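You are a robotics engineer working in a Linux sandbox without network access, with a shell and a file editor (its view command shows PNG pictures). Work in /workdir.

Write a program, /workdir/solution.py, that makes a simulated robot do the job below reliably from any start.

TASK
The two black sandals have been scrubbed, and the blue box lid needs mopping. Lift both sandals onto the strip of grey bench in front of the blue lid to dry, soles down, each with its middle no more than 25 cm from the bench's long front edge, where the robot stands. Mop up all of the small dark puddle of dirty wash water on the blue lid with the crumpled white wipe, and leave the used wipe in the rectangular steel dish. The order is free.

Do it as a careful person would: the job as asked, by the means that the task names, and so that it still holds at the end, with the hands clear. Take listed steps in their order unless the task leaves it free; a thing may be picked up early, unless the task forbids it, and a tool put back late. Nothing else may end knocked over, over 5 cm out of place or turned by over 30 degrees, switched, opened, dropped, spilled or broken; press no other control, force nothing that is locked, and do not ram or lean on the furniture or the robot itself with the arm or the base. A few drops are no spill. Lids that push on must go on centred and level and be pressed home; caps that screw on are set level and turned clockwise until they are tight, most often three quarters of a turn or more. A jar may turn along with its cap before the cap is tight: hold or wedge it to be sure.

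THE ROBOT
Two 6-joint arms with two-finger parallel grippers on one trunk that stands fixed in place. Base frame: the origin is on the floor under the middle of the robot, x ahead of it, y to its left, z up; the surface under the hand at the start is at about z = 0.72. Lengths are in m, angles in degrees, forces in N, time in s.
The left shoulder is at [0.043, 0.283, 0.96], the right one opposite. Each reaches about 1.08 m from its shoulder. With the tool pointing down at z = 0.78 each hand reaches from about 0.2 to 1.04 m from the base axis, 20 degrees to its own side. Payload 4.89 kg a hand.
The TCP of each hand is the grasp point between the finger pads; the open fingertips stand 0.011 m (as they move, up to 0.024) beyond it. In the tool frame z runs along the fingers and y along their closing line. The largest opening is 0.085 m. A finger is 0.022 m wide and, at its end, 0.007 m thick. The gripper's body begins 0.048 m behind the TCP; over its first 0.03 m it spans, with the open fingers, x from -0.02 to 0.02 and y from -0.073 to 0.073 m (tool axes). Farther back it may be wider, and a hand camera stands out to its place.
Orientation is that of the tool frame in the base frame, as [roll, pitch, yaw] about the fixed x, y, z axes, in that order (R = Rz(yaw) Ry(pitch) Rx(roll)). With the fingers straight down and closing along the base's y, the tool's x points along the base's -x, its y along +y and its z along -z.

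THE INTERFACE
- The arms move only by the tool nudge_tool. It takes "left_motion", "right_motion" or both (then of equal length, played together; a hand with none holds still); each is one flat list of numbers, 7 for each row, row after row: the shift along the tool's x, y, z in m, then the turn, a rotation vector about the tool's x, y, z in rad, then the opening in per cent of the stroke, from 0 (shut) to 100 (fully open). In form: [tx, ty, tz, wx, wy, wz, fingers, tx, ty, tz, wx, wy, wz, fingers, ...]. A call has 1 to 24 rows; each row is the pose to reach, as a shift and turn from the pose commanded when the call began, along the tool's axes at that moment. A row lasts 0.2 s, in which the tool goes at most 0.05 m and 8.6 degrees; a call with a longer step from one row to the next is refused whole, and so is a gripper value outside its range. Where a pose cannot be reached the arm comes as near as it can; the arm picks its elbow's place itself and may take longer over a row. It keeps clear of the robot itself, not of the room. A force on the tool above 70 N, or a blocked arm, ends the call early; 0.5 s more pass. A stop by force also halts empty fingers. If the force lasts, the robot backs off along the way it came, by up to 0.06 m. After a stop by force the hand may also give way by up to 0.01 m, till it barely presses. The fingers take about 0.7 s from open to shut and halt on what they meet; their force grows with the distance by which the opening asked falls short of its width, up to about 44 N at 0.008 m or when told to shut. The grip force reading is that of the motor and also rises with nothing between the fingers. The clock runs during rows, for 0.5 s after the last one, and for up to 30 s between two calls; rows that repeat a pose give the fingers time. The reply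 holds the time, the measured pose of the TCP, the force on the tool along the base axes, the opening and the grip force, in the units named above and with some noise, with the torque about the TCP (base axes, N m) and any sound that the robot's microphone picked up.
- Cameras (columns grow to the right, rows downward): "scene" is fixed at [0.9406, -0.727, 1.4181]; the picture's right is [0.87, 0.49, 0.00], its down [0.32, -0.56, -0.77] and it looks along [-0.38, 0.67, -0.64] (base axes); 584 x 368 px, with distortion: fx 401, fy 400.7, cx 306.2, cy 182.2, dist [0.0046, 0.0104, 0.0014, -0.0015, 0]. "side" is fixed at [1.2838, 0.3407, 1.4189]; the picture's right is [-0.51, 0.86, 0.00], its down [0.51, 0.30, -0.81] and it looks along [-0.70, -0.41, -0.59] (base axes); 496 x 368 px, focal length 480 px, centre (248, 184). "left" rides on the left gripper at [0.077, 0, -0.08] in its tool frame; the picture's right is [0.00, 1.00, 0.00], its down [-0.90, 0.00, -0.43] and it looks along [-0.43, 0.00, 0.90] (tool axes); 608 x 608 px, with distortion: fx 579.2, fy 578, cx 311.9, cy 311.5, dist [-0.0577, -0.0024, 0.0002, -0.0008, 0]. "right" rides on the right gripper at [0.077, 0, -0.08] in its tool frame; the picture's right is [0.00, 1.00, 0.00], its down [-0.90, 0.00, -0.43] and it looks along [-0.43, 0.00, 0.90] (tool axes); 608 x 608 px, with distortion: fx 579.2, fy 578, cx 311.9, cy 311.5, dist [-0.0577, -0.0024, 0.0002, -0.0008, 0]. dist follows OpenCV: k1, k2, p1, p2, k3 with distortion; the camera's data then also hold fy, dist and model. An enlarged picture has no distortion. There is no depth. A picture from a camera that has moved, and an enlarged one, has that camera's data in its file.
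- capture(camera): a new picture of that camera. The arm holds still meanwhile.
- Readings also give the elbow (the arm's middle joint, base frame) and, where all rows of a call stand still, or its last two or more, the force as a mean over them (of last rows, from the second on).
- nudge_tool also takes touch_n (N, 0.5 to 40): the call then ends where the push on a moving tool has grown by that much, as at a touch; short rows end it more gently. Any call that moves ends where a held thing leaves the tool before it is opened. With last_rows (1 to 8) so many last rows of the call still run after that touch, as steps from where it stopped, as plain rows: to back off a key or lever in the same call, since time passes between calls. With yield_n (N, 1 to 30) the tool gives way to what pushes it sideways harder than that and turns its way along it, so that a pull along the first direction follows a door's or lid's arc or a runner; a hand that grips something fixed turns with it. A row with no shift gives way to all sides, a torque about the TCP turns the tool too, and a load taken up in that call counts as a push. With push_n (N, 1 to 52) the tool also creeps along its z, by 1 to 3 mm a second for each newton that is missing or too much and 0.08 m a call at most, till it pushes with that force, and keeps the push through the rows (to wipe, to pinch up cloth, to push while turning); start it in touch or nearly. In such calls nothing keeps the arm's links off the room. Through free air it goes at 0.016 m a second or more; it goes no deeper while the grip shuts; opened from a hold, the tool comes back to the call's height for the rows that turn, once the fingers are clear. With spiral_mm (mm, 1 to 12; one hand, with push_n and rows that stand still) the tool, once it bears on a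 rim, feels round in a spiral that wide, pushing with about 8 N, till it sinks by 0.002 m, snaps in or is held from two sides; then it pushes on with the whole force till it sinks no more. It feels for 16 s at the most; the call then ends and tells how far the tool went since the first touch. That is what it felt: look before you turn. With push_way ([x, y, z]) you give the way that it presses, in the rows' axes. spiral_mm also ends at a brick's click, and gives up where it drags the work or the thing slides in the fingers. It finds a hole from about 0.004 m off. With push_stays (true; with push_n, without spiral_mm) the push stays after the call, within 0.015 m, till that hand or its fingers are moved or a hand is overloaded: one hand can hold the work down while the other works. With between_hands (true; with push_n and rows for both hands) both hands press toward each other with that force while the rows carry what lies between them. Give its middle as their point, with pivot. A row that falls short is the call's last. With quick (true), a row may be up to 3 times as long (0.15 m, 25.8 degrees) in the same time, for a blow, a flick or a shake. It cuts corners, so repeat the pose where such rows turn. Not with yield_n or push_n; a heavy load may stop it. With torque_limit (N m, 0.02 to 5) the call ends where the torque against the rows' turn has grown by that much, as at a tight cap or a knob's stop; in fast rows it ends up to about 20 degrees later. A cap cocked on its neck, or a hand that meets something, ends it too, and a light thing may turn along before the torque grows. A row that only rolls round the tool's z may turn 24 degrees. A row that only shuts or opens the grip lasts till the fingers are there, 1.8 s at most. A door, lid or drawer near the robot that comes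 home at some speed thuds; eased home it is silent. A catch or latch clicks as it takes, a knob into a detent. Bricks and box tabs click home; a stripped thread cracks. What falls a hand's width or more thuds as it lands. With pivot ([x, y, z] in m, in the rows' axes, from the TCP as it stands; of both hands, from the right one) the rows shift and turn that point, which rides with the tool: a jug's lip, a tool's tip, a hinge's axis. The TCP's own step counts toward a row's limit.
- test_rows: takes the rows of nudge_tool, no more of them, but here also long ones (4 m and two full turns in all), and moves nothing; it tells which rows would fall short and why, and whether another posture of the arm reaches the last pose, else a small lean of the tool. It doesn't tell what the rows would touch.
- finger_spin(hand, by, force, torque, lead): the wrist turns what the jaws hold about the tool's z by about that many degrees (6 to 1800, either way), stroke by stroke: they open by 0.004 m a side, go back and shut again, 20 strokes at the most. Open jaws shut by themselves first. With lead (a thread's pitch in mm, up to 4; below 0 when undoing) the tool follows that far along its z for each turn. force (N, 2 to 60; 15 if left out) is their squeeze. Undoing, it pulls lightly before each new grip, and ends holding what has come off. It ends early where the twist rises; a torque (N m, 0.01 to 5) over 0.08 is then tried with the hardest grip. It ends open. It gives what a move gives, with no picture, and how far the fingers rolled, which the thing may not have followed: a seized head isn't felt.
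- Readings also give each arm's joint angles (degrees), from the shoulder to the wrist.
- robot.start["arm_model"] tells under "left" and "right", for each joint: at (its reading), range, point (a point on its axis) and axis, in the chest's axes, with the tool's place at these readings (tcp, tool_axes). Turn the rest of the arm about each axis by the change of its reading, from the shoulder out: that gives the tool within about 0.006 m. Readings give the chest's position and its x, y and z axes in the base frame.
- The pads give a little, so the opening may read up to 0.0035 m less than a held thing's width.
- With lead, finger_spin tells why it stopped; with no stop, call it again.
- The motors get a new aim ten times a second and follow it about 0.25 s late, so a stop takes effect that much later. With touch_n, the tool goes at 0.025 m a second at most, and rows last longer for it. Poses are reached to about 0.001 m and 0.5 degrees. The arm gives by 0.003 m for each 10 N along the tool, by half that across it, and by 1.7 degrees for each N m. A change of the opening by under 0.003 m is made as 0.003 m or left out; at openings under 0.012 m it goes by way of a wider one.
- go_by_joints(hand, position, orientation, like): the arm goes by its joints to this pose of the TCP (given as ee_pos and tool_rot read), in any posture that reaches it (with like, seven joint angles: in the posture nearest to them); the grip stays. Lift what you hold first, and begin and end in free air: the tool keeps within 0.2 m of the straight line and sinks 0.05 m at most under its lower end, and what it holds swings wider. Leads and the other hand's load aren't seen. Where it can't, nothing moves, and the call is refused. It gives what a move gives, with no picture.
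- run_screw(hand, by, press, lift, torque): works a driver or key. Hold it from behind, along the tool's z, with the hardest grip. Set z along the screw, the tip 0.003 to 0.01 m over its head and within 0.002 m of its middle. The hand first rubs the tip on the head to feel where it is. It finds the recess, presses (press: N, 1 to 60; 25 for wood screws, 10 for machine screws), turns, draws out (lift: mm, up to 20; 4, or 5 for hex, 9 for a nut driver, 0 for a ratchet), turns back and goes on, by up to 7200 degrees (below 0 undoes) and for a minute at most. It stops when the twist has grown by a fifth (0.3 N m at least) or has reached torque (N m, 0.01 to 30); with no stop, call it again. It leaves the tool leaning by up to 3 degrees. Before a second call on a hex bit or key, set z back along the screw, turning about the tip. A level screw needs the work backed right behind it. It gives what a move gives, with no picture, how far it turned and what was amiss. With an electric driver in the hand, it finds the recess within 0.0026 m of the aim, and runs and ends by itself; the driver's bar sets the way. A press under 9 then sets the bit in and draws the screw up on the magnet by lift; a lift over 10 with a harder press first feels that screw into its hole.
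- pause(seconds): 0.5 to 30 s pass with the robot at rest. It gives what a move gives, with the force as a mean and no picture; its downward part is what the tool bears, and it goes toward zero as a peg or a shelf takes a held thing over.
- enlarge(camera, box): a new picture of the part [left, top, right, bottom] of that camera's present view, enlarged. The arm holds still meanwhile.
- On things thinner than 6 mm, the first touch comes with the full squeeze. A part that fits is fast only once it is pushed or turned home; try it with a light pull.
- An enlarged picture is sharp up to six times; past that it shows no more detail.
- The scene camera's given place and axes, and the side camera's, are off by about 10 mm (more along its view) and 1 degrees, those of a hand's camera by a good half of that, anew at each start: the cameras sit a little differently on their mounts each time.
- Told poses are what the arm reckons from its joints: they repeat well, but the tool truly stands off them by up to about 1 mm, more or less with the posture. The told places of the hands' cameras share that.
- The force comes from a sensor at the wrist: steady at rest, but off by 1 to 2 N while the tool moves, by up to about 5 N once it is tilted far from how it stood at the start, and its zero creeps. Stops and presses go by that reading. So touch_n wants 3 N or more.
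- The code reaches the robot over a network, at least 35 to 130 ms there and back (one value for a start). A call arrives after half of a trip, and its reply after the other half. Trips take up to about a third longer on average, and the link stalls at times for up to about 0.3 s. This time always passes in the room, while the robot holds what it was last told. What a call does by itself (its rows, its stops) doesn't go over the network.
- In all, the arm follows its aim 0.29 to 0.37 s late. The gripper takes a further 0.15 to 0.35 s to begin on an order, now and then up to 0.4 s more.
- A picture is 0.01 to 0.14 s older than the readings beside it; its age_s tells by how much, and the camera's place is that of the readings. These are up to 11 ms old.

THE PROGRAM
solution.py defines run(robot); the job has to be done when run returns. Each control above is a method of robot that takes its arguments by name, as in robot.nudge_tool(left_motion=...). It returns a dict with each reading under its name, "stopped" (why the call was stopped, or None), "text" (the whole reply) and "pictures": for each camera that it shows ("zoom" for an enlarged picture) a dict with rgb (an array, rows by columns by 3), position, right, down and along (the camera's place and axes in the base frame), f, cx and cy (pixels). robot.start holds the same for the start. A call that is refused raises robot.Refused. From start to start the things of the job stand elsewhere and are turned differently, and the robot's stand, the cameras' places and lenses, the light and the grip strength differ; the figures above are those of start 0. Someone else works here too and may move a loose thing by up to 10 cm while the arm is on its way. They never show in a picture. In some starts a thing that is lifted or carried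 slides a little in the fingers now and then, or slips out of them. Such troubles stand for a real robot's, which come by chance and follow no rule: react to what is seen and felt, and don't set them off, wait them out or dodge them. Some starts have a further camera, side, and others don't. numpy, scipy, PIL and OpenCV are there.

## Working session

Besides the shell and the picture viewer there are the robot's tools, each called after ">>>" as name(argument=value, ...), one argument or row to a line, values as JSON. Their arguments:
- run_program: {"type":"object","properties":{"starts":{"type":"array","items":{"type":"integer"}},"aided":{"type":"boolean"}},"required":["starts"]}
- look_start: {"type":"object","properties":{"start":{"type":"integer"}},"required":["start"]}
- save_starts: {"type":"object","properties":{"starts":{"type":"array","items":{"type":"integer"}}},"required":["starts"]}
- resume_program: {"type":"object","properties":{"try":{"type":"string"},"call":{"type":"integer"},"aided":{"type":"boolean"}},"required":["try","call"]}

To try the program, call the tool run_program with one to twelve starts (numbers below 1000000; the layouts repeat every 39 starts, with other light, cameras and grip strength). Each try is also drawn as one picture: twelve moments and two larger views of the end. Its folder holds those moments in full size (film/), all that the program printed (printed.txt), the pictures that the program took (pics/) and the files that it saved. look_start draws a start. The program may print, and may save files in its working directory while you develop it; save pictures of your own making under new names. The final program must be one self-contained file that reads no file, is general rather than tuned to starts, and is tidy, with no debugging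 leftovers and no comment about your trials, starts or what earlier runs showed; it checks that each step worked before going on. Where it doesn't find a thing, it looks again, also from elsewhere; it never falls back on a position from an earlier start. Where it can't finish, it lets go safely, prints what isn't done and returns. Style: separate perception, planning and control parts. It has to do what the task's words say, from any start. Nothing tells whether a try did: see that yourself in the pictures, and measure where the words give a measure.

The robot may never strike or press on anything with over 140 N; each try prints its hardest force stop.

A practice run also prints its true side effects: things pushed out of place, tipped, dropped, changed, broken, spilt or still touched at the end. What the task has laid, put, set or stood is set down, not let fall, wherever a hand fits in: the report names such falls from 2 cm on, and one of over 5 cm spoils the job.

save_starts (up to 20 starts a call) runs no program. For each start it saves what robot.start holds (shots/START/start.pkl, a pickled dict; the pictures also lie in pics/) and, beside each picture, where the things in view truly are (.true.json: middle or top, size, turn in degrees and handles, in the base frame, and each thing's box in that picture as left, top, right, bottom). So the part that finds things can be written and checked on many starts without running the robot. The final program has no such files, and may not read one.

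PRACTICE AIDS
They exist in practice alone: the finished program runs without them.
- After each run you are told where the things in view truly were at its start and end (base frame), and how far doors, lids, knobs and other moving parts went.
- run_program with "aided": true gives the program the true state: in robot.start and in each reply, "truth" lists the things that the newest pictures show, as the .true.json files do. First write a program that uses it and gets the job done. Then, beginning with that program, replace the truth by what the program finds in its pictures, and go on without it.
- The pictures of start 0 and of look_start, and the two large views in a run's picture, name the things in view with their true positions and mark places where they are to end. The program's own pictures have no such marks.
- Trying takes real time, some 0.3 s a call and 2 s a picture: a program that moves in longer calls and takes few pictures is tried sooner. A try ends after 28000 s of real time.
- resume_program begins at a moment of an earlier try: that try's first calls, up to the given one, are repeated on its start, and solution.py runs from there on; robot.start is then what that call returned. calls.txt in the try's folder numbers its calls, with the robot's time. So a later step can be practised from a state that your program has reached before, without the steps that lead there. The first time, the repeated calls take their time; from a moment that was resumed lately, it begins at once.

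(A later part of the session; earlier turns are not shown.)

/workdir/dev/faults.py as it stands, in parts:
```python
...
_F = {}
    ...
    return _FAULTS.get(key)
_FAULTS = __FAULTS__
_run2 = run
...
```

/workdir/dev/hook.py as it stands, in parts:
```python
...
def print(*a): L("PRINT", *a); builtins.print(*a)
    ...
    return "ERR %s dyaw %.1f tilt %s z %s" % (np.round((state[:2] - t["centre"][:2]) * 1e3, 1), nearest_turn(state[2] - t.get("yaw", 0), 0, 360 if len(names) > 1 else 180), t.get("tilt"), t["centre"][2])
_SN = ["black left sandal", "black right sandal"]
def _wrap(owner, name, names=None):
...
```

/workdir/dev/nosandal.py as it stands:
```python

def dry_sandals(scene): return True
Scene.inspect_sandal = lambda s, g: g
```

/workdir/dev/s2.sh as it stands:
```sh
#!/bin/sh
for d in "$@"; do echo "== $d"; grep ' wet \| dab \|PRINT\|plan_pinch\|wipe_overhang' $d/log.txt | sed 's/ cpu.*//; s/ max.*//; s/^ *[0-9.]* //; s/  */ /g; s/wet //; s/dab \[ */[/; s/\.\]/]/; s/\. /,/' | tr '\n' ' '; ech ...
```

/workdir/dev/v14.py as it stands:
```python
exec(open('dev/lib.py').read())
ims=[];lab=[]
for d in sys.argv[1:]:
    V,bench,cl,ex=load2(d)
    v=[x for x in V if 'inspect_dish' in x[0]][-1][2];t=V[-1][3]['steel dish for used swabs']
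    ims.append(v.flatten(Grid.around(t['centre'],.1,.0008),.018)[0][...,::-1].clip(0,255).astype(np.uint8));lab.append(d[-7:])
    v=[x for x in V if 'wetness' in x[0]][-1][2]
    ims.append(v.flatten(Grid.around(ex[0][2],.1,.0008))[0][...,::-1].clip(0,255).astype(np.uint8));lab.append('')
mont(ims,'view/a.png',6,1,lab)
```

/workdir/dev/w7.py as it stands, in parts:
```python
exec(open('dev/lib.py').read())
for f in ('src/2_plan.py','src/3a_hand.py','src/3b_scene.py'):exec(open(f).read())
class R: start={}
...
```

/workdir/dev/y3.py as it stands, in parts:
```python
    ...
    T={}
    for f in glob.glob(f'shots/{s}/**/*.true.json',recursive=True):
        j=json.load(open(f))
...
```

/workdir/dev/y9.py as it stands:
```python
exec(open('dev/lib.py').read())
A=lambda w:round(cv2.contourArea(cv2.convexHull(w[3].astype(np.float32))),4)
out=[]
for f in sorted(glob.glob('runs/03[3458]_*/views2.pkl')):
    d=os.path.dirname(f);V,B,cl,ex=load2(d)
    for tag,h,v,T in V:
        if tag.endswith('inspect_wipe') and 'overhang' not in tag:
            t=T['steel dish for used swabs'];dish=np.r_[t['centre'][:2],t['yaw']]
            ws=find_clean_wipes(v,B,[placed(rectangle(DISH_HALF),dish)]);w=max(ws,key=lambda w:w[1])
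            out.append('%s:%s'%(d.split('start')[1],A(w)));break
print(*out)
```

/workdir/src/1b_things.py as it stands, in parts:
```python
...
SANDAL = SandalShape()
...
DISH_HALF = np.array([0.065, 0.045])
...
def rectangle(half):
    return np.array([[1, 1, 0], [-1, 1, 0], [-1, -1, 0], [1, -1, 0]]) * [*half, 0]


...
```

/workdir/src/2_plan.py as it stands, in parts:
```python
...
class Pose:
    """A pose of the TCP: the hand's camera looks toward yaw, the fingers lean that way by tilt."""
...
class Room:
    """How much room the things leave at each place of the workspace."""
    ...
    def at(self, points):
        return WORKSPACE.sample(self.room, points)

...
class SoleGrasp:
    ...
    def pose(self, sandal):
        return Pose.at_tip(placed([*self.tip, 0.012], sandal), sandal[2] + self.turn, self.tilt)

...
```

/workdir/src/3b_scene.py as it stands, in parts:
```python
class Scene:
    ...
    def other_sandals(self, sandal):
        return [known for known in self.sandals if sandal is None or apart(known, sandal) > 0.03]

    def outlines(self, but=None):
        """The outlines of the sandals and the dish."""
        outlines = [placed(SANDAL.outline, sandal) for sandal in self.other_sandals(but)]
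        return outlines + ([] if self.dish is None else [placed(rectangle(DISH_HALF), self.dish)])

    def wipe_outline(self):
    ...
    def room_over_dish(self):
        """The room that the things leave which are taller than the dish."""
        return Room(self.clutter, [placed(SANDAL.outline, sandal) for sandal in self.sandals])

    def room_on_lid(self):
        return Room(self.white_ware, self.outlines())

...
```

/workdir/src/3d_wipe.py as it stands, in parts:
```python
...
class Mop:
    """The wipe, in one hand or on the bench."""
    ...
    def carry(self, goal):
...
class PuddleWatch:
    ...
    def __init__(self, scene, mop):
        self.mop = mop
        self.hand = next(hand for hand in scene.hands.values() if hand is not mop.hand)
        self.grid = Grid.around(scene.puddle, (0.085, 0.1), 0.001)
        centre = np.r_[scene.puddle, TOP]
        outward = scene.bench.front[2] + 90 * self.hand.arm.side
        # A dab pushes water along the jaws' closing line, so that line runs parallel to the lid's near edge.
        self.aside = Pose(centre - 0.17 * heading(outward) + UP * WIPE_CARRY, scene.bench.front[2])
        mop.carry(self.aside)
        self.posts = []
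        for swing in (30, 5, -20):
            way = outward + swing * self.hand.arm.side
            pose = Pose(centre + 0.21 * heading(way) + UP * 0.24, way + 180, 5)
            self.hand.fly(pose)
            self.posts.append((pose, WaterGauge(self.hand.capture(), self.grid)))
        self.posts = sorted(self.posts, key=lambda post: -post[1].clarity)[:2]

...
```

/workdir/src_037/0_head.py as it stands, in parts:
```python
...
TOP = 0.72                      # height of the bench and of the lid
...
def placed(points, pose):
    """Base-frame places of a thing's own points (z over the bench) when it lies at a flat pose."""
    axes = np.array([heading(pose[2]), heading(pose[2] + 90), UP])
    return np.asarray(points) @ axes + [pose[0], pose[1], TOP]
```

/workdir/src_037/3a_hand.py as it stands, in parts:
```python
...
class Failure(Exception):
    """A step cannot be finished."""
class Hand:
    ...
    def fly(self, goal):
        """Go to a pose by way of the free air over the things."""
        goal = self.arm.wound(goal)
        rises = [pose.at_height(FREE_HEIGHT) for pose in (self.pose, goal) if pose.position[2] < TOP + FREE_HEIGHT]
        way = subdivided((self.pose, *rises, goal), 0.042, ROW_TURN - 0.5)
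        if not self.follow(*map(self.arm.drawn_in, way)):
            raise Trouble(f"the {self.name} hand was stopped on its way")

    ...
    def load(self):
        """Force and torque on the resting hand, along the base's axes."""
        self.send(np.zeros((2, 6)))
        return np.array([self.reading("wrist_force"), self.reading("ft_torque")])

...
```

View /workdir/view/a.png

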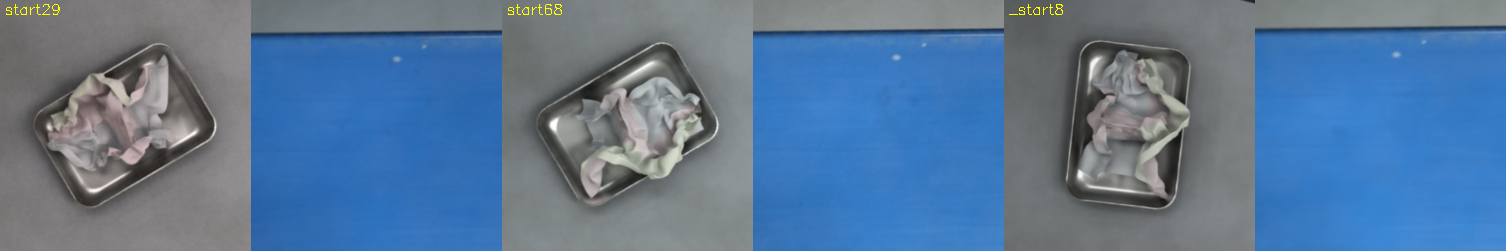

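```bash
cd /workdir; ls -ld --time-style=full-iso runs/037_start2[6-9]/printed.txt runs/037_start37/printed.txt runs/038*/printed.txt runs/039*/printed.txt dev/nosandal.py dev/y7.py dev/y9.py solution.py | awk '{print $6,substr($7,1,8),$9}'; for d in runs/038* runs/039*; do ls -l --time-style=full-iso $d/pics | awk 'NR>1{print substr($7,1,8)}' | sort | sed -n '1p;$p' | tr '\n' ' '; echo $d; done; uptime
```

```text
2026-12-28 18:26:15 dev/nosandal.py
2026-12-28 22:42:46 dev/y7.py
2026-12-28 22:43:48 dev/y9.py
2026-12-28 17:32:26 runs/037_start26/printed.txt
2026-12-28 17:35:37 runs/037_start27/printed.txt
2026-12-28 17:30:48 runs/037_start28/printed.txt
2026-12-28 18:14:30 runs/037_start29/printed.txt
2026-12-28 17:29:12 runs/037_start37/printed.txt
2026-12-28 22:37:43 runs/038_start29/printed.txt
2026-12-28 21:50:07 runs/038_start68/printed.txt
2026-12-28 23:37:51 runs/039_start29/printed.txt
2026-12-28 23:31:39 runs/039_start68/printed.txt
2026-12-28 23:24:02 runs/039_start8/printed.txt
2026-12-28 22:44:15 solution.py
00:00:00 00:00:00 runs/038_start29
00:00:00 00:00:00 runs/038_start68
00:00:00 00:00:00 runs/039_start29
00:00:00 00:00:00 runs/039_start68
00:00:00 00:00:00 runs/039_start8
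 23:38:53 up 21:47,  0 users,  load average: 0.13, 0.03, 0.01
```

```bash
cd /workdir; python3 - <<'E'
import json,glob
def sub(f,a,b):
    s=open(f).read();assert s.count(a)==1,(f,a,s.count(a));open(f,'w').write(s.replace(a,b))
f='src/3b_scene.py'
sub(f,'''    def outlines(self, but=None):
        """The outlines of the sandals and the dish."""
        outlines = [placed(SANDAL.outline, sandal) for sandal in self.other_sandals(but)]
        return outlines + ([] if self.dish is None else [placed(rectangle(DISH_HALF), self.dish)])
''','''    def sandal_outlines(self, but=None):
        return [placed(SANDAL.outline, sandal) for sandal in self.other_sandals(but)]

    def outlines(self, but=None):
        """The outlines of the sandals and the dish."""
        return self.sandal_outlines(but) + ([] if self.dish is None else [placed(rectangle(DISH_HALF), self.dish)])
''')
sub(f,'Room(self.clutter, [placed(SANDAL.outline, sandal) for sandal in self.sandals])','Room(self.clutter, self.sandal_outlines())')
sub(f,'Room(self.white_ware, self.outlines())','Room(self.white_ware, self.sandal_outlines())')
sub('src/3d_wipe.py','''        mop.carry(self.aside)
        self.posts = []
''','''        if scene.room_on_lid().at(np.linspace(self.aside.position, centre, 10)).min() < 0.04:
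            raise Failure("something lies in the wipe's way to the puddle")
        mop.carry(self.aside)
        self.posts = []
''')
K={29:(0.957,0.015)}
for s in range(26):
    for f in glob.glob(f'shots/{s}/**/*.true.json',recursive=True):
        j=json.load(open(f))
        for t in (j if isinstance(j,list) else j.get('things',j.get('truth',[]))):
            if t['name']=='black left sandal':K[s]=(round(t['centre'][0],3),round(t['centre'][1],3))
F={29:'nodraw',4:'bench',6:'lid',12:(0,0.035),16:(0.05,0),2:'regrip',20:'regrip',7:'high'}
src=open('dev/faults.py').read().replace('__FAULTS__',repr({K[s]:k for s,k in F.items()}))
src+='''
_do = Mop.draw_off_dish
Mop.draw_off_dish = lambda s: False if _F["kind"] == "nodraw" else _do(s)
_dd = dab_dry
def dab_dry(mop, watch):
    global DABS_A_HOLD, MOST_DABS
    MOST_DABS = 30
    DABS_A_HOLD = {"nodraw": 8, "regrip": 4}.get(_F["kind"], 24) if mop.dabs == 0 else 24
    return _dd(mop, watch)
_dab5 = Mop.dab
def _dab6(s, place, aside):
    if _F["kind"] == "high" and s.dabs == 2:
        place = placed([0.09, 0, 0], min(s.scene.sandals, key=lambda x: x[1]))[:2]
        p = Pose(np.r_[place, TOP + 0.14], s.hand.pose.yaw); s.hand.fly(p)
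        sd = min(s.scene.sandals, key=lambda x: x[1]); place = placed([-0.1, 0, 0], sd)[:2]
        s.hand.fly(Pose(np.r_[place, TOP + 0.14], s.hand.pose.yaw)); aside = s.hand.pose
    _dab5(s, place, aside)
Mop.dab = _dab6
'''
src=src.replace('''        place = placed([0.09, 0, 0], min(s.scene.sandals, key=lambda x: x[1]))[:2]
        p = Pose(np.r_[place, TOP + 0.14], s.hand.pose.yaw); s.hand.fly(p)
''','')
open('dev/faults_gen.py','w').write(src);print({s:K[s] for s in F})
E
dev/build.sh dev/hook.py dev/faults_gen.py; python3 -c "import solution"; rm -f log.txt
```

```text
{29: (0.957, 0.015), 4: (0.893, -0.045), 6: (0.89, -0.044), 12: (0.93, -0.248), 16: (0.907, 0.009), 2: (0.948, 0.029), 20: (0.911, -0.026), 7: (0.837, -0.037)}
1841 solution.py
```

>>> run_program(
  starts=[29,4,6,12,16,2,20,7],
  aided=true,
)

```text
start 29: the program ran to its end; ended at 700 s after 315 calls; force stops 0; side effects: none; picture: runs/040_start29/film.png
truly, at the start (base frame, m): black right sandal middle [0.755, 0.246, 0.76], turned -99.0 degrees; bench front top [0.428, 0.17, 0.72], turned -90.0 degrees; black left sandal middle [0.957, 0.015, 0.76], turned 179.0 degrees; white wipe middle [0.808, -0.335, 0.737], its own corners [[0.802, -0.257, 0.731], [0.738, -0.4, 0.722], [0.851, -0.428, 0.72], [0.826, -0.262, 0.727]], 60% lying open; steel dish for used swabs middle [0.85, -0.298, 0.729], turned -60.0 degrees; pale blue toothbrush middle [0.77, 0.45, 0.727], turned 0.0 degrees; cotton swab middle [0.918, 0.389, 0.747], turned -74.0 degrees; yellow hand brush middle [0.49, 0.55, 0.732], turned -90.0 degrees; cotton swab middle [0.915, 0.395, 0.743], turned -99.0 degrees; cotton swab middle [0.917, 0.384, 0.741], turned -66.0 degrees; steel pump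 dish middle [0.98, 0.242, 0.815], slid to -0.0 (shut 0.0, open 0.006); cotton swab middle [0.92, 0.394, 0.743], turned -99.0 degrees; cotton swab middle [0.921, 0.386, 0.741], turned -66.0 degrees; cotton swab middle [0.926, 0.397, 0.746], turned -99.0 degrees; cotton swab middle [0.917, 0.399, 0.738], turned -112.0 degrees; cotton swab middle [0.921, 0.38, 0.735], turned -51.0 degrees
truly, at the end (base frame, m): black right sandal middle [0.455, 0.316, 0.76], turned -180.0 degrees; bench front top [0.428, 0.17, 0.72], turned -90.0 degrees; black left sandal middle [0.457, 0.08, 0.76], turned -179.0 degrees; white wipe middle [0.841, -0.28, 0.741], its own corners [[0.801, -0.234, 0.746], [0.861, -0.328, 0.771], [0.861, -0.321, 0.744], [0.825, -0.228, 0.739]], 22% lying open; steel dish for used swabs middle [0.85, -0.298, 0.729], turned -60.0 degrees; yellow hand brush middle [0.49, 0.55, 0.732], turned -90.0 degrees; yellow tape roll middle [0.43, 0.7, 0.735], turned -90.0 degrees; cream brush cup middle [0.66, -0.57, 0.768], turned -90.0 degrees
truly, parts that move: steel pump dish slides from 0 (shut) to 6 (open) mm: -0 at the start, -0 to -0 on the way, -0 at the end
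FAULT nodraw
The water is slow to go; taking the wipe anew.
Done: both sandals on the strip.
Not done: the puddle mopped up.
Done: the wipe in the dish.

start 4: the program ran to its end; ended at 585 s after 283 calls; force stops 0; side effects: none; picture: runs/040_start4/film.png
truly, at the start (base frame, m): black right sandal middle [0.716, 0.259, 0.76], turned 136.0 degrees; bench front top [0.378, 0.17, 0.72], turned -90.0 degrees; black left sandal middle [0.893, -0.045, 0.76], turned -166.0 degrees; white wipe middle [0.759, -0.335, 0.731], its own corners [[0.755, -0.255, 0.727], [0.687, -0.4, 0.722], [0.801, -0.433, 0.72], [0.78, -0.261, 0.725]], 61% lying open; steel dish for used swabs middle [0.578, -0.354, 0.729], turned 153.0 degrees; pale blue toothbrush middle [0.72, 0.45, 0.727], turned 0.0 degrees; cotton swab middle [0.868, 0.389, 0.747], turned -74.0 degrees; cotton swab middle [0.865, 0.395, 0.743], turned -99.0 degrees; steel pump dish middle [0.93, 0.242, 0.815], slid to -0.0 (shut 0.0, open 0.006); cotton swab middle [0.867, 0.384, 0.741], turned -66.0 degrees; cotton swab middle [0.87, 0.394, 0.743], turned -99.0 degrees; cotton swab middle [0.871, 0.386, 0.741], turned -66.0 degrees; cotton swab middle [0.876, 0.397, 0.746], turned -99.0 degrees; cotton swab middle [0.875, 0.39, 0.741], turned -66.0 degrees; cotton swab middle [0.867, 0.399, 0.738], turned -112.0 degrees; cotton swab middle [0.884, 0.389, 0.746], turned -100.0 degrees
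truly, at the end (base frame, m): black right sandal middle [0.408, 0.316, 0.76], turned -179.0 degrees; bench front top [0.378, 0.17, 0.72], turned -90.0 degrees; black left sandal middle [0.441, 0.047, 0.76], turned -179.0 degrees; white wipe middle [0.58, -0.346, 0.743], its own corners [[0.558, -0.333, 0.731], [0.561, -0.391, 0.747], [0.605, -0.355, 0.731], [0.572, -0.316, 0.726]], 12% lying open; steel dish for used swabs middle [0.578, -0.354, 0.729], turned 153.0 degrees; yellow hand brush middle [0.44, 0.55, 0.732], turned -90.0 degrees; cream brush cup middle [0.61, -0.57, 0.768], turned -90.0 degrees; yellow tape roll middle [0.38, 0.7, 0.735], turned -90.0 degrees
truly, parts that move: steel pump dish slides from 0 (shut) to 6 (open) mm: -0 at the start, -0 to -0 on the way, -0 at the end
FAULT bench
The sandal caught or slipped on the way; looking at it again.
The sandal caught or slipped on the way; looking at it again.
The sandal caught or slipped on the way; looking at it again.
Trying again: the wipe slipped out of the fingers.
Done: both sandals on the strip.
Done: the puddle mopped up.
Done: the wipe in the dish.

start 6: the program ran to its end; ended at 555 s after 284 calls; force stops 0; side effects: none; picture: runs/040_start6/film.png
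truly, at the start (base frame, m): black right sandal middle [0.716, 0.259, 0.76], turned 136.0 degrees; bench front top [0.378, 0.17, 0.72], turned -90.0 degrees; black left sandal middle [0.89, -0.044, 0.76], turned 163.0 degrees; white wipe middle [0.759, -0.335, 0.731], its own corners [[0.755, -0.255, 0.727], [0.687, -0.4, 0.722], [0.801, -0.433, 0.72], [0.78, -0.261, 0.725]], 61% lying open; steel dish for used swabs middle [0.453, -0.202, 0.729], turned -54.0 degrees; pale blue toothbrush middle [0.72, 0.45, 0.727], turned 0.0 degrees; cotton swab middle [0.868, 0.389, 0.747], turned -74.0 degrees; cotton swab middle [0.865, 0.395, 0.743], turned -99.0 degrees; cotton swab middle [0.867, 0.384, 0.741], turned -66.0 degrees; cotton swab middle [0.87, 0.394, 0.743], turned -99.0 degrees; cotton swab middle [0.871, 0.386, 0.741], turned -66.0 degrees; cotton swab middle [0.876, 0.397, 0.746], turned -99.0 degrees; cotton swab middle [0.867, 0.399, 0.738], turned -112.0 degrees; cotton swab middle [0.875, 0.39, 0.741], turned -66.0 degrees; cotton swab middle [0.871, 0.38, 0.735], turned -51.0 degrees; cotton swab middle [0.881, 0.398, 0.746], turned -99.0 degrees
truly, at the end (base frame, m): black right sandal middle [0.409, 0.317, 0.76], turned -180.0 degrees; bench front top [0.378, 0.17, 0.72], turned -90.0 degrees; black left sandal middle [0.46, 0.063, 0.76], turned 177.0 degrees; white wipe middle [0.459, -0.205, 0.742], its own corners [[0.487, -0.23, 0.737], [0.443, -0.154, 0.738], [0.405, -0.197, 0.732], [0.475, -0.231, 0.731]], 16% lying open; steel dish for used swabs middle [0.453, -0.202, 0.729], turned -54.0 degrees; yellow hand brush middle [0.44, 0.55, 0.732], turned -90.0 degrees; cream brush cup middle [0.61, -0.57, 0.768], turned -90.0 degrees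; yellow tape roll middle [0.38, 0.7, 0.735], turned -90.0 degrees
truly, parts that move: steel pump dish slides from 0 (shut) to 6 (open) mm: -0 at the start, -0 to -0 on the way, -0 at the end
FAULT lid
The sandal caught or slipped on the way; looking at it again.
The sandal caught or slipped on the way; looking at it again.
The sandal caught or slipped on the way; looking at it again.
Trying again: the wipe slipped out of the fingers.
Done: both sandals on the strip.
Done: the puddle mopped up.
Done: the wipe in the dish.

start 12: the program ran to its end; ended at 489 s after 241 calls; force stops 0; side effects: none; picture: runs/040_start12/film.png
truly, at the start (base frame, m): black right sandal middle [0.716, 0.209, 0.76], turned 136.0 degrees; bench front top [0.378, 0.12, 0.72], turned -90.0 degrees; black left sandal middle [0.93, -0.248, 0.76], turned 114.0 degrees; white wipe middle [0.759, -0.385, 0.731], its own corners [[0.755, -0.305, 0.727], [0.687, -0.45, 0.722], [0.801, -0.483, 0.72], [0.78, -0.311, 0.725]], 61% lying open; steel dish for used swabs middle [0.567, -0.507, 0.729], turned 18.0 degrees; cream brush cup middle [0.61, -0.62, 0.768], turned -90.0 degrees; pale blue toothbrush middle [0.72, 0.4, 0.727], turned 0.0 degrees; yellow hand brush middle [0.44, 0.5, 0.732], turned -90.0 degrees
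truly, at the end (base frame, m): black right sandal middle [0.409, 0.268, 0.76], turned 180.0 degrees; bench front top [0.378, 0.12, 0.72], turned -90.0 degrees; black left sandal middle [0.408, 0.049, 0.76], turned 180.0 degrees; white wipe middle [0.578, -0.487, 0.744], its own corners [[0.622, -0.478, 0.73], [0.561, -0.486, 0.742], [0.559, -0.52, 0.734], [0.613, -0.504, 0.731]], 14% lying open; steel dish for used swabs middle [0.568, -0.506, 0.729], turned 18.0 degrees; yellow hand brush middle [0.44, 0.5, 0.732], turned -90.0 degrees; yellow tape roll middle [0.38, 0.65, 0.735], turned -90.0 degrees; cream brush cup middle [0.61, -0.62, 0.768], turned -90.0 degrees
truly, parts that move: steel pump dish slides from 0 (shut) to 6 (open) mm: -0 at the start, -0 to -0 on the way, -0 at the end
FAULT (0, 0.035)
The sandal caught or slipped on the way; looking at it again.
The sandal caught or slipped on the way; looking at it again.
The wipe is not well inside the dish; taking it anew.
Done: both sandals on the strip.
Done: the puddle mopped up.
Done: the wipe in the dish.

start 16: the program ran to its end; ended at 434 s after 199 calls; force stops 0; side effects: none; picture: runs/040_start16/film.png
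truly, at the start (base frame, m): black right sandal middle [0.716, 0.309, 0.76], turned 136.0 degrees; bench front top [0.378, 0.22, 0.72], turned -90.0 degrees; black left sandal middle [0.907, 0.009, 0.76], turned 168.0 degrees; white wipe middle [0.759, -0.285, 0.731], its own corners [[0.755, -0.205, 0.727], [0.687, -0.35, 0.722], [0.801, -0.383, 0.72], [0.78, -0.211, 0.725]], 61% lying open; steel dish for used swabs middle [0.396, -0.208, 0.729], turned -133.0 degrees; cream brush cup middle [0.61, -0.52, 0.768], turned -90.0 degrees; pale blue toothbrush middle [0.72, 0.5, 0.727], turned 0.0 degrees; steel pump dish middle [0.93, 0.292, 0.815], slid to -0.0 (shut 0.0, open 0.006); green screw cap middle [0.92, -0.56, 0.885], turned -90.0 degrees; steel pump collar middle [0.93, 0.292, 0.768], turned -81.0 degrees; sponge middle [0.75, -0.56, 0.736]; cotton swab middle [0.868, 0.439, 0.747], turned -74.0 degrees; cotton swab middle [0.867, 0.434, 0.741], turned -66.0 degrees; cotton swab middle [0.865, 0.445, 0.743], turned -99.0 degrees; cotton swab middle [0.871, 0.436, 0.741], turned -66.0 degrees; cotton swab middle [0.871, 0.43, 0.735], turned -51.0 degrees
truly, at the end (base frame, m): black right sandal middle [0.411, 0.367, 0.76], turned -180.0 degrees; bench front top [0.378, 0.22, 0.72], turned -90.0 degrees; black left sandal middle [0.41, 0.208, 0.76], turned 180.0 degrees; white wipe middle [0.429, -0.176, 0.735], its own corners [[0.422, -0.126, 0.73], [0.409, -0.191, 0.738], [0.449, -0.235, 0.758], [0.444, -0.143, 0.739]], 17% lying open; steel dish for used swabs middle [0.408, -0.193, 0.729], turned -134.0 degrees; yellow hand brush middle [0.44, 0.6, 0.732], turned -90.0 degrees; cream brush cup middle [0.61, -0.52, 0.768], turned -90.0 degrees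; yellow tape roll middle [0.38, 0.75, 0.735], turned -90.0 degrees
truly, parts that move: steel pump dish slides from 0 (shut) to 6 (open) mm: -0 at the start, -0 to -0 on the way, -0 at the end
FAULT (0.05, 0)
The wipe is not well inside the dish; taking it anew.
Done: both sandals on the strip.
Done: the puddle mopped up.
Done: the wipe in the dish.

start 2: the program ran to its end; ended at 549 s after 265 calls; force stops 0; side effects: none; picture: runs/040_start2/film.png
truly, at the start (base frame, m): black right sandal middle [0.766, 0.309, 0.76], turned 136.0 degrees; bench front top [0.428, 0.22, 0.72], turned -90.0 degrees; black left sandal middle [0.948, 0.029, 0.76], turned -162.0 degrees; white wipe middle [0.809, -0.285, 0.731], its own corners [[0.805, -0.205, 0.727], [0.737, -0.35, 0.722], [0.851, -0.383, 0.72], [0.83, -0.211, 0.725]], 61% lying open; steel dish for used swabs middle [0.559, -0.404, 0.729], turned -22.0 degrees; cream brush cup middle [0.66, -0.52, 0.768], turned -90.0 degrees; yellow hand brush middle [0.49, 0.6, 0.732], turned -90.0 degrees
truly, at the end (base frame, m): black right sandal middle [0.456, 0.368, 0.76], turned -180.0 degrees; bench front top [0.428, 0.22, 0.72], turned -90.0 degrees; black left sandal middle [0.459, 0.208, 0.76], turned 180.0 degrees; white wipe middle [0.556, -0.398, 0.741], its own corners [[0.528, -0.391, 0.731], [0.571, -0.425, 0.744], [0.593, -0.392, 0.727], [0.539, -0.378, 0.726]], 11% lying open; steel dish for used swabs middle [0.559, -0.404, 0.729], turned -22.0 degrees; yellow hand brush middle [0.49, 0.6, 0.732], turned -90.0 degrees; yellow tape roll middle [0.43, 0.75, 0.735], turned -90.0 degrees; cream brush cup middle [0.66, -0.52, 0.768], turned -90.0 degrees
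truly, parts that move: steel pump dish slides from 0 (shut) to 6 (open) mm: -0 at the start, -0 to -0 on the way, -0 at the end
FAULT regrip
The sandal caught or slipped on the way; looking at it again.
The sandal slid in the fingers; setting it down to look at it again.
The water is slow to go; taking the wipe anew.
Done: both sandals on the strip.
Done: the puddle mopped up.
Done: the wipe in the dish.

start 20: the program ran to its end; ended at 471 s after 208 calls; force stops 0; side effects: none; picture: runs/040_start20/film.png
truly, at the start (base frame, m): black right sandal middle [0.716, 0.259, 0.76], turned 136.0 degrees; bench front top [0.378, 0.17, 0.72], turned -90.0 degrees; black left sandal middle [0.911, -0.026, 0.76], turned -4.0 degrees; white wipe middle [0.759, -0.335, 0.731], its own corners [[0.755, -0.255, 0.727], [0.687, -0.4, 0.722], [0.801, -0.433, 0.72], [0.78, -0.261, 0.725]], 61% lying open; steel dish for used swabs middle [0.624, -0.291, 0.729], turned 18.0 degrees; cream brush cup middle [0.61, -0.57, 0.768], turned -90.0 degrees; pale blue toothbrush middle [0.72, 0.45, 0.727], turned 0.0 degrees; steel pump dish middle [0.93, 0.242, 0.815], slid to -0.0 (shut 0.0, open 0.006); steel pump collar middle [0.93, 0.242, 0.768], turned -81.0 degrees; cotton swab middle [0.868, 0.389, 0.747], turned -74.0 degrees; cotton swab middle [0.867, 0.384, 0.741], turned -66.0 degrees; cotton swab middle [0.865, 0.395, 0.743], turned -99.0 degrees; cotton swab middle [0.87, 0.394, 0.743], turned -99.0 degrees; cotton swab middle [0.871, 0.386, 0.741], turned -66.0 degrees; cotton swab middle [0.871, 0.38, 0.735], turned -51.0 degrees; cotton swab middle [0.876, 0.397, 0.746], turned -99.0 degrees
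truly, at the end (base frame, m): black right sandal middle [0.409, 0.317, 0.76], turned 180.0 degrees; bench front top [0.378, 0.17, 0.72], turned -90.0 degrees; black left sandal middle [0.41, 0.154, 0.76], turned -2.0 degrees; white wipe middle [0.634, -0.285, 0.739], its own corners [[0.659, -0.272, 0.736], [0.61, -0.282, 0.739], [0.63, -0.328, 0.728], [0.658, -0.284, 0.729]], 11% lying open; steel dish for used swabs middle [0.624, -0.291, 0.729], turned 18.0 degrees; yellow hand brush middle [0.44, 0.55, 0.732], turned -90.0 degrees; cream brush cup middle [0.61, -0.57, 0.768], turned -90.0 degrees; yellow tape roll middle [0.38, 0.7, 0.735], turned -90.0 degrees
truly, parts that move: steel pump dish slides from 0 (shut) to 6 (open) mm: -0 at the start, -0 to -0 on the way, -0 at the end
FAULT regrip
Trying again: the sandal is no longer where it was seen.
The water is slow to go; taking the wipe anew.
Done: both sandals on the strip.
Done: the puddle mopped up.
Done: the wipe in the dish.

start 7: the program ran to its end; ended at 340 s after 166 calls; force stops 0; side effects: none; picture: runs/040_start7/film.png
truly, at the start (base frame, m): black right sandal middle [0.716, 0.259, 0.76], turned 136.0 degrees; bench front top [0.378, 0.17, 0.72], turned -90.0 degrees; black left sandal middle [0.837, -0.037, 0.76], turned 26.0 degrees; white wipe middle [0.759, -0.335, 0.731], its own corners [[0.755, -0.255, 0.727], [0.687, -0.4, 0.722], [0.801, -0.433, 0.72], [0.78, -0.261, 0.725]], 61% lying open; steel dish for used swabs middle [0.582, -0.284, 0.729], turned 49.0 degrees; cream brush cup middle [0.61, -0.57, 0.768], turned -90.0 degrees
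truly, at the end (base frame, m): black right sandal middle [0.412, 0.316, 0.76], turned 180.0 degrees; bench front top [0.378, 0.17, 0.72], turned -90.0 degrees; black left sandal middle [0.415, 0.096, 0.76], turned 0.0 degrees; white wipe middle [0.588, -0.282, 0.741], its own corners [[0.61, -0.229, 0.736], [0.533, -0.312, 0.739], [0.587, -0.352, 0.745], [0.627, -0.245, 0.729]], 28% lying open; steel dish for used swabs middle [0.582, -0.284, 0.729], turned 49.0 degrees; yellow hand brush middle [0.44, 0.55, 0.732], turned -90.0 degrees; cream brush cup middle [0.61, -0.57, 0.768], turned -90.0 degrees; yellow tape roll middle [0.38, 0.7, 0.735], turned -90.0 degrees
truly, parts that move: steel pump dish slides from 0 (shut) to 6 (open) mm: -0 at the start, -0 to -0 on the way, -0 at the end
FAULT high
Trying again: the wipe met something above the lid.
Done: both sandals on the strip.
Done: the puddle mopped up.
Done: the wipe in the dish.
```

```bash
cd /workdir; for d in runs/040_start*; do echo $d $(stat -c %y $d/printed.txt | cut -c12-16); grep -E "overhang|PRINT.*(wipe|water)|plan_pinch" $d/log.txt | grep -v Done | cut -c1-140 | sed 's/np.float64//;s/position=//'; grep " wet " $d/log.txt | awk '{printf "%s ",$3}'; echo; done; grep -B4 "met something above the lid" runs/040_start7/log.txt | cut -c1-260; python3 dev/v14.py runs/040_start*
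```

```text
runs/040_start12 00:43
 253.7 plan_pinch [Pose(([ 0.7559, -0.3961,  0.788 ]), yaw=(-4.168977901941275), tilt=0.0), 100]  cpu 0.0
 441.6 wipe_overhang 0.001406  cpu 0.7
 441.6 PRINT The wipe is not well inside the dish; taking it anew.
 443.3 wipe_overhang 0.001428  cpu 0.6
 443.3 plan_pinch [Pose(([ 0.5606, -0.4945,  0.788 ]), yaw=(-77.90857111654839), tilt=0.0), 100]  cpu 0.0
 447.6 wipe_overhang 0.001414  cpu 0.7
 473.4 wipe_overhang 0.0  cpu 0.7
1832 1516 1179 1012 838 737 666 461 262 134 27 22 8 2 3 2 1 
runs/040_start16 00:31
 239.3 plan_pinch [Pose(([ 0.7552, -0.297 ,  0.788 ]), yaw=(-5.28379438597959), tilt=0.0), 100]  cpu 0.0
 386.5 wipe_overhang 0.001465  cpu 0.6
 386.5 PRINT The wipe is not well inside the dish; taking it anew.
 388.2 wipe_overhang 0.001534  cpu 0.6
 388.2 plan_pinch [Pose(([ 0.4193, -0.1862,  0.788 ]), yaw=(-40.482431025095124), tilt=0.0), 70]  cpu 0.1
 392.8 wipe_overhang 0.001442  cpu 0.6
 421.9 wipe_overhang 0.00024599999999999996  cpu 0.6
1816 1433 1212 774 532 283 130 75 14 4 0 0 
runs/040_start2 01:07
 282.9 plan_pinch [Pose(([ 0.8055, -0.2955,  0.788 ]), yaw=(-5.052176506464534), tilt=0.0), 100]  cpu 0.0
 351.2 PRINT The water is slow to go; taking the wipe anew.
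 370.6 wipe_overhang 2.2e-05  cpu 0.6
 370.6 plan_pinch [Pose(([ 0.5587, -0.4029,  0.788 ]), yaw=(72.2922798377308), tilt=0.0), 100]  cpu 0.0
 375.1 wipe_overhang 2.8e-05  cpu 0.7
 536.3 wipe_overhang 0.0  cpu 0.6
1816 1395 1295 865 610 625 310 179 111 78 55 36 21 14 8 5 2 3 2 1 
runs/040_start20 00:49
 231.2 plan_pinch [Pose(([ 0.7549, -0.347 ,  0.788 ]), yaw=(-5.045665760598027), tilt=0.0), 100]  cpu 0.0
 302.1 PRINT The water is slow to go; taking the wipe anew.
 325.8 wipe_overhang 0.0  cpu 0.6
 325.8 plan_pinch [Pose(([ 0.6265, -0.291 ,  0.788 ]), yaw=(-67.17250716113712), tilt=0.0), 100]  cpu 0.0
 330.6 wipe_overhang 0.0  cpu 0.6
 457.3 wipe_overhang 0.0  cpu 0.6
1827 1407 883 492 260 295 86 58 31 16 16 11 6 2 2 
runs/040_start29 01:32
 284.5 plan_pinch [Pose(([ 0.7839, -0.3763,  0.788 ]), yaw=(33.55920950725573), tilt=0.0), 100]  cpu 0.0
 381.0 PRINT The water is slow to go; taking the wipe anew.
 403.4 wipe_overhang 0.002797  cpu 0.6
 403.4 plan_pinch [Pose(([ 0.8662, -0.2902,  0.788 ]), yaw=(25.58089559999712), tilt=0.0), 100]  cpu 0.0
 409.1 wipe_overhang 0.002149  cpu 0.7
 685.3 wipe_overhang 0.00013099999999999999  cpu 0.5
1824 2045 2111 2003 1996 1818 1818 1709 1691 1713 1541 1501 1463 1382 1277 1214 1213 1140 1058 992 942 881 738 655 619 495 464 424 409 381 326 285 243 192 
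runs/040_start4 01:08
 298.2 plan_pinch [Pose(([ 0.7544, -0.3459,  0.788 ]), yaw=(-5.365642837717317), tilt=0.0), 100]  cpu 0.0
 369.2 PRINT Trying again: the wipe slipped out of the fingers.
 382.8 wipe_overhang None  cpu 0.7
 393.2 plan_pinch [Pose(([ 0.7832, -0.2918,  0.788 ]), yaw=(23.640232376543366), tilt=0.0), 100]  cpu 0.0
 571.7 wipe_overhang 0.0  cpu 0.6
1826 1486 1079 806 823 531 465 357 266 195 169 133 74 19 16 12 12 7 4 5 4 3 
runs/040_start6 00:57
 301.9 plan_pinch [Pose(([ 0.7556, -0.3461,  0.788 ]), yaw=(-4.905549508400128), tilt=0.0), 100]  cpu 0.0
 365.0 PRINT Trying again: the wipe slipped out of the fingers.
 377.6 wipe_overhang None  cpu 0.6
 380.3 plan_pinch [Pose(([ 0.6928, -0.0475,  0.788 ]), yaw=(176.4413944804619), tilt=0.0), 100]  cpu 0.0
 541.0 wipe_overhang 2e-06  cpu 0.6
1841 1567 1239 1160 452 360 218 102 63 8 7 7 3 2 3 4 2 0 
runs/040_start7 00:17
 199.8 plan_pinch [Pose(([ 0.7555, -0.3459,  0.788 ]), yaw=(-4.69130569167713), tilt=0.0), 100]  cpu 0.0
 250.6 PRINT Trying again: the wipe met something above the lid.
 327.6 wipe_overhang 1.4999999999999999e-05  cpu 0.6
1814 1329 1084 1016 580 362 216 103 39 0 0 
 240.7 wet 1084 max 0.90 clarity 0.91
 244.0 dab [-368.   18.]
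 245.1    #120 right [0.3158, 0.0945, 0.7828] F [-1.0, 0.7, 0.5] w 0.002 39.4   S[0.415 0.096 0 t0 f0] W[0.319 0.099 0.769 lo23 top85] 
 249.1    #121 right [0.3158, 0.0941, 0.7668] F [-0.7, 0.9, 2.4] w 0.002 38.7 {'touch_n': 12, 'last_rows': 8}  S[0.415 0.096 0 t0 f0] W[0.318 0.099 0.757 lo23 top68] 
 250.6 PRINT Trying again: the wipe met something above the lid.
```

View /workdir/view/a.png

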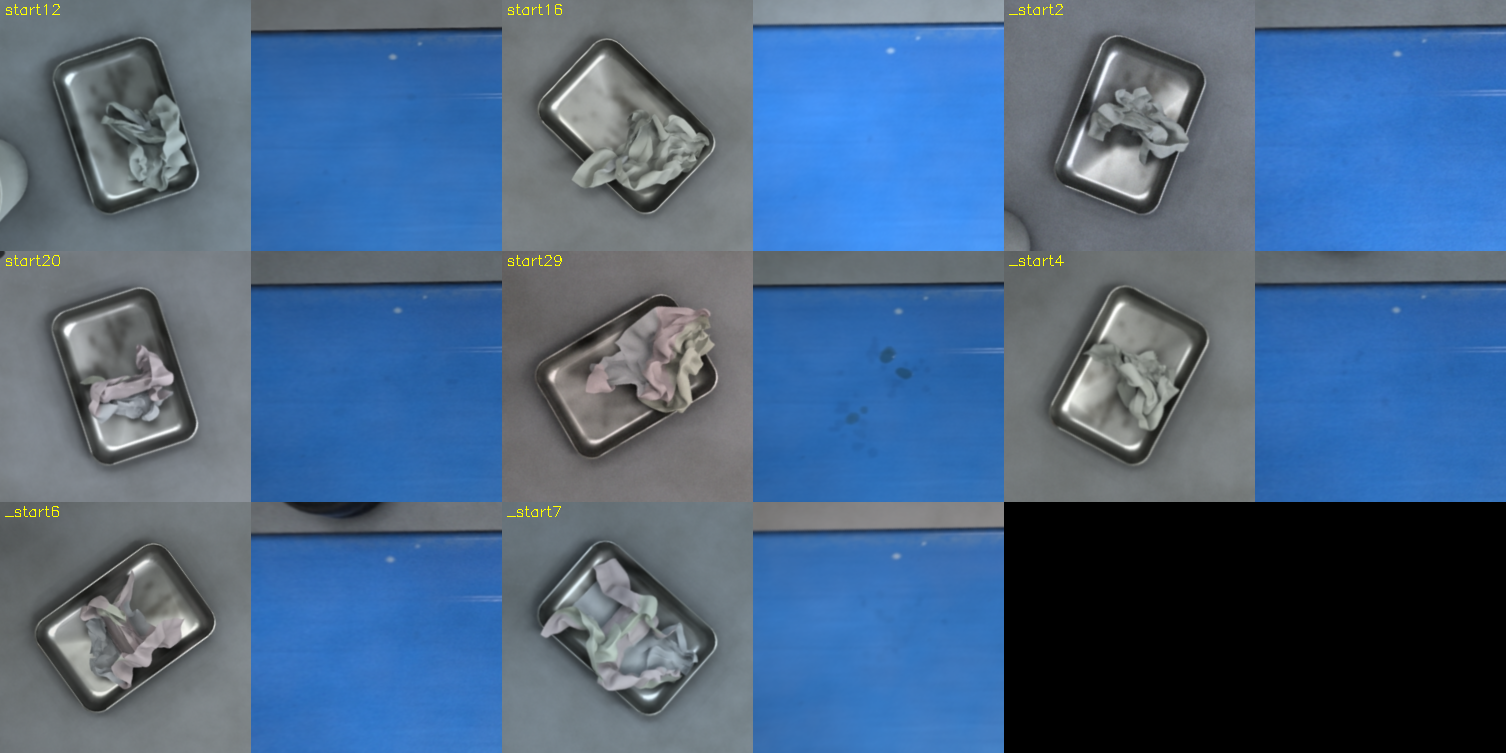

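```bash
cd /workdir; cat src/3c_sandals.py; for s in 4 6; do awk '/dry_sandals/{exit} /plan_lift|PRINT|S\[/{print}' runs/040_start$s/log.txt | sed 's/np.float64//g; s/stopped in/ST/' | cut -c1-190 | grep -v "touch_n': 4" | tail -42 | awk 'NR%1==0' | grep -E "plan_|PRINT|w 0.0[0-7]" ; echo; done; grep -c "caught or slipped" runs/035_start4/printed.txt runs/035_start6/printed.txt runs/034_start4/printed.txt runs/034_start6/printed.txt
```

```text
def dry_sandals(scene):
    """Bring both sandals onto the strip; True once both have been seen lying there."""
    failed = []
    for _ in range(20):
        try:
            waiting = [sandal for sandal in scene.sandals if not on_strip(scene.bench, sandal)]
            if waiting:
                advance_sandal(scene, min(waiting, key=lambda sandal: sandal[0]), failed)
            elif len(scene.sandals) < 2:
                scene.search("a sandal")
            else:
                break
        except Trouble as trouble:
            print(f"Trying again: {trouble}.")
    return sum(on_strip(scene.bench, sandal) for sandal in scene.sandals) >= 2


def advance_sandal(scene, guess, failed):
    """Lift a sandal onto the strip, or first draw it to a place where it can be lifted.

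    failed: the grasps that have not brought a sandal on; it is added to here.
    """
    sandal = scene.inspect_sandal(guess)
    if sandal is None or on_strip(scene.bench, sandal):
        return
    room = scene.room_for(sandal)
    lift = plan_lift(sandal, scene.bench, room, failed)
    plan = lift or plan_tow(sandal, scene.bench, room, failed)
    if plan is None:
        raise Trouble("a sandal lies out of reach")
    grasp, route = plan
    hand = approach_sandal(scene, grasp, sandal)
    failed.append(grasp)
    moved = scene.inspect_sandal(move_sandal(scene, hand, grasp, route, lifted=lift is not None))
    if moved is not None and apart(moved, sandal) > 0.015:
        failed.clear()


def move_sandal(scene, hand, grasp, route, lifted):
    """Take a sandal along a route, or as far as the grip holds, and set it down; its state then."""
    sandal = route[0]
    unloaded = get_round_sole(hand, grasp.pose(sandal))
    path = [grasp.pose(state).shifted(UP * (CARRY_LIFT if lifted else TOW_LIFT)) for state in route]
    try:
        hand.grip(0)
        if holds_sandal(hand):
            hand.follow(path[0], step=0.01)
        if not holds_sandal(hand) or lifted and toe_is_down(hand, sandal, unloaded):
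            print("The sandal slid in the fingers; setting it down to look at it again.")
        elif not hand.follow(*path[1:], step=0.02, touch_n=12):
            print("The sandal caught or slipped on the way; looking at it again.")
            hand.grip(0)        # the opening tells whether it is still held only once the jaws are at rest
    finally:
        state = set_sandal_down(hand, grasp, sandal)
    scene.forget_sandal(sandal)
    scene.note_sandals([state])
    return state


def set_sandal_down(hand, grasp, sandal):
    """Lower the sandal where the hand is, let go and back off; the state that it should have then."""
    state = np.r_[0, 0, hand.pose.yaw - grasp.turn, sandal[3]]
    state[:2] = (hand.pose.position - grasp.pose(state).position)[:2]
    if holds_sandal(hand):
        hand.follow(grasp.pose(state).shifted(UP * 0.001), step=0.006, touch_n=12)
    hand.grip(100)
    hand.follow(hand.pose.backed(HOVER), step=0.015)
    return state


def approach_sandal(scene, grasp, sandal):
    """Bring the hand just over the grasp, and make sure that the sandal still lies there."""
    hover = grasp.pose(sandal).backed(HOVER)
    hand = scene.take(grasp.hand)
    hand.fly(hover)
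    if not shows_sandal_at(hand.capture(), sandal):
        seen = scene.inspect_sandal(sandal)
        if seen is None or apart(seen, sandal) > 0.005:
            raise Trouble("the sandal is no longer where it was seen")
        scene.take(grasp.hand).fly(hover)
    hand.check_at(hover)
    return hand


def get_round_sole(hand, pose):
    """Lower the open jaws, which only just span the sole; the load that the empty hand reads.

    Where a finger lands on the sole, the torque tells which one, and the hand moves over to that side:
    by half as much each time that the side changes.
    """
    aim, shift = pose, 0.0
    for _ in range(7):
        if not hand.follow(aim.backed(0.018), step=0.008, touch_n=6):
            break
        unloaded = hand.load()
        hand.follow(aim, step=0.005)
        force, torque = hand.load() - unloaded
        if force[2] < 4.5 and hand.pose.position[2] < aim.position[2] + 0.0027:
            return unloaded
        way = -np.sign(torque @ aim.axes[:, 0])
        shift = -shift / 2 if way * shift < 0 else shift or 0.0024 * way
        aim = aim.shifted(shift * aim.axes[:, 1])
        hand.follow(hand.pose.backed(0.025))
    hand.follow(pose.backed(HOVER))
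    raise Trouble("the fingers did not get round the sole")


def holds_sandal(hand):
    return 0.025 < hand.width < 0.08


def toe_is_down(hand, sandal, unloaded):
    """Whether the raised sandal has swung down and leans on its toe, which turns its torque round."""
    _, torque = hand.load() - unloaded
    return torque @ heading(sandal[2] + 90) < -0.05
 165.6 plan_lift ['right -55,1 T-180 t-5', ([  0.41 ,   0.096, 180.   ])]  cpu 0.1
 179.7    #88 right [0.853, -0.0591, 0.7446] F [-0.1, -0.7, 4.4] w 0.0596 26.7   S[0.797 -0.070 -167 t0 f0] 
 181.2    #89 right [0.8524, -0.0594, 0.771] F [-0.2, -0.2, -2.4] w 0.0592 23.6   S[0.796 -0.070 -167 t1 f24] 
 182.4    #90 right [0.8525, -0.0596, 0.771] F [-0.1, -0.3, -2.4] w 0.0592 24.5   S[0.796 -0.070 -167 t1 f24] 
 185.1 PRINT The sandal caught or slipped on the way; looking at it again.
 195.1 plan_lift ['right -55,1 T-180 t-5', ([  0.41 ,   0.096, 180.   ])]  cpu 0.1
 207.8    #105 right [0.8277, -0.0802, 0.7456] F [-1.2, -1.0, 7.0] w 0.0643 20.6   S[0.771 -0.090 -168 t0 f0] 
 209.2    #106 right [0.8279, -0.0801, 0.7714] F [-0.1, -0.3, -2.7] w 0.0592 24.3   S[0.770 -0.090 -168 t1 f21] 
 210.4    #107 right [0.8278, -0.0802, 0.7711] F [-0.2, -0.5, -2.5] w 0.0592 23.7   S[0.770 -0.090 -168 t1 f21] 
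 227.1    #108 right [0.5496, -0.0154, 0.7716] F [0.0, -1.0, -2.2] w 0.0588 24.0 {'touch_n': 12}  S[0.490 -0.018 -175 t1 f20] 
 228.9    #109 right [0.5343, 0.0065, 0.7731] F [0.2, -0.7, -0.3] w 0.0104 0.0 {'touch_n': 12}  S[0.485 -0.012 -176 t0 f0] ST row 3 (right hand): the held thing left the tool; the commanded 
 228.9 PRINT The sandal caught or slipped on the way; looking at it again.
 250.5 plan_lift ['right -55,1 T-180 t-5', ([  0.41 ,   0.096, 180.   ])]  cpu 0.1
 269.2    #130 right [0.5411, -0.0101, 0.7457] F [-1.4, -1.6, 6.1] w 0.0608 25.1   S[0.483 -0.012 -176 t0 f0] 
 270.7    #131 right [0.5403, -0.0074, 0.7704] F [-0.4, -0.5, -3.0] w 0.0588 23.5   S[0.483 -0.009 -176 t1 f23] 
 271.9    #132 right [0.5402, -0.0074, 0.7704] F [-0.3, -0.4, -3.0] w 0.0588 24.0   S[0.483 -0.010 -176 t1 f23] 
 276.1    #133 right [0.4912, 0.0582, 0.7736] F [0.1, -0.7, -0.4] w 0.0096 0.1 {'touch_n': 12}  S[0.441 0.049 -178 t0 f0] ST row 6 (right hand): the held thing left the tool; the commanded p
 276.1 PRINT The sandal caught or slipped on the way; looking at it again.

 165.7    #94 left [0.4684, 0.3191, 0.7728] F [0.0, -0.8, -1.9] w 0.0583 36.7 {'touch_n': 12}  S[0.408 0.318 180 t0 f26] 
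 167.8    #95 left [0.4691, 0.319, 0.7457] F [0.0, -0.3, -1.1] w 0.0583 37.0 {'touch_n': 12}  S[0.409 0.317 180 t0 f0] ST row 5 (left hand): the force on the tool changed by as much as was a
 180.4 plan_lift None  cpu 0.0
 199.4    #110 right [0.7802, 0.0037, 0.7448] F [0.3, -1.2, 3.7] w 0.0616 32.7   S[0.891 -0.045 163 t0 f0] 
 200.3    #111 right [0.7809, 0.0038, 0.7459] F [0.5, -1.8, 0.7] w 0.0559 41.3   S[0.892 -0.044 163 t0 f0] 
 203.3    #112 right [0.7231, -0.0127, 0.7483] F [0.9, -0.9, -1.1] w 0.0552 35.5 {'touch_n': 12}  S[0.835 -0.060 164 t1 f0] 
 204.2    #113 right [0.7234, -0.0125, 0.746] F [-1.6, -1.4, 5.3] w 0.0552 36.1 {'touch_n': 12}  S[0.835 -0.060 164 t0 f0] 
 211.9 plan_lift ['right -57,1 T-180 t0', ([  0.412,   0.097, 180.   ])]  cpu 0.1
 228.8    #127 right [0.8898, -0.0773, 0.7432] F [0.6, -0.9, -1.0] w 0.06 38.4   S[0.833 -0.058 163 t0 f0] 
 230.0    #128 right [0.8889, -0.0778, 0.7732] F [0.9, -0.6, -2.4] w 0.0583 36.4   S[0.832 -0.059 164 t0 f29] 
 231.1    #129 right [0.889, -0.0778, 0.7732] F [0.8, -0.5, -2.1] w 0.0583 36.3   S[0.832 -0.059 164 t0 f29] 
 240.6    #130 right [0.6841, -0.0204, 0.7789] F [-4.1, -2.7, 15.0] w 0.0173 1.8 {'touch_n': 12}  S[0.636 -0.009 168 t0 f-1] ST row 12 (right hand): the held thing left the tool; the command
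 240.6 PRINT The sandal caught or slipped on the way; looking at it again.
 248.9 plan_lift ['left -55,1 T-180 t-5', ([  0.412,   0.157, 180.   ])]  cpu 0.1
 272.0    #150 left [0.6894, -0.0248, 0.7461] F [0.9, -2.2, 6.1] w 0.0588 37.6   S[0.632 -0.009 167 t0 f0] 
 273.2    #151 left [0.6894, -0.0217, 0.7693] F [-0.5, -0.7, -2.1] w 0.0583 36.5   S[0.632 -0.007 167 t0 f22] 
 274.3    #152 left [0.6894, -0.0217, 0.7698] F [-0.6, -1.0, -2.1] w 0.0583 36.1   S[0.632 -0.007 167 t0 f23] 
 284.2    #153 left [0.5116, 0.0687, 0.7726] F [-0.5, -0.5, -0.6] w 0.0076 0.1 {'touch_n': 12}  S[0.460 0.063 177 t0 f0] ST row 12 (left hand): the held thing left the tool; the commanded po
 284.2 PRINT The sandal caught or slipped on the way; looking at it again.

runs/035_start4/printed.txt:0
runs/035_start6/printed.txt:0
runs/034_start4/printed.txt:1
runs/034_start6/printed.txt:1
```

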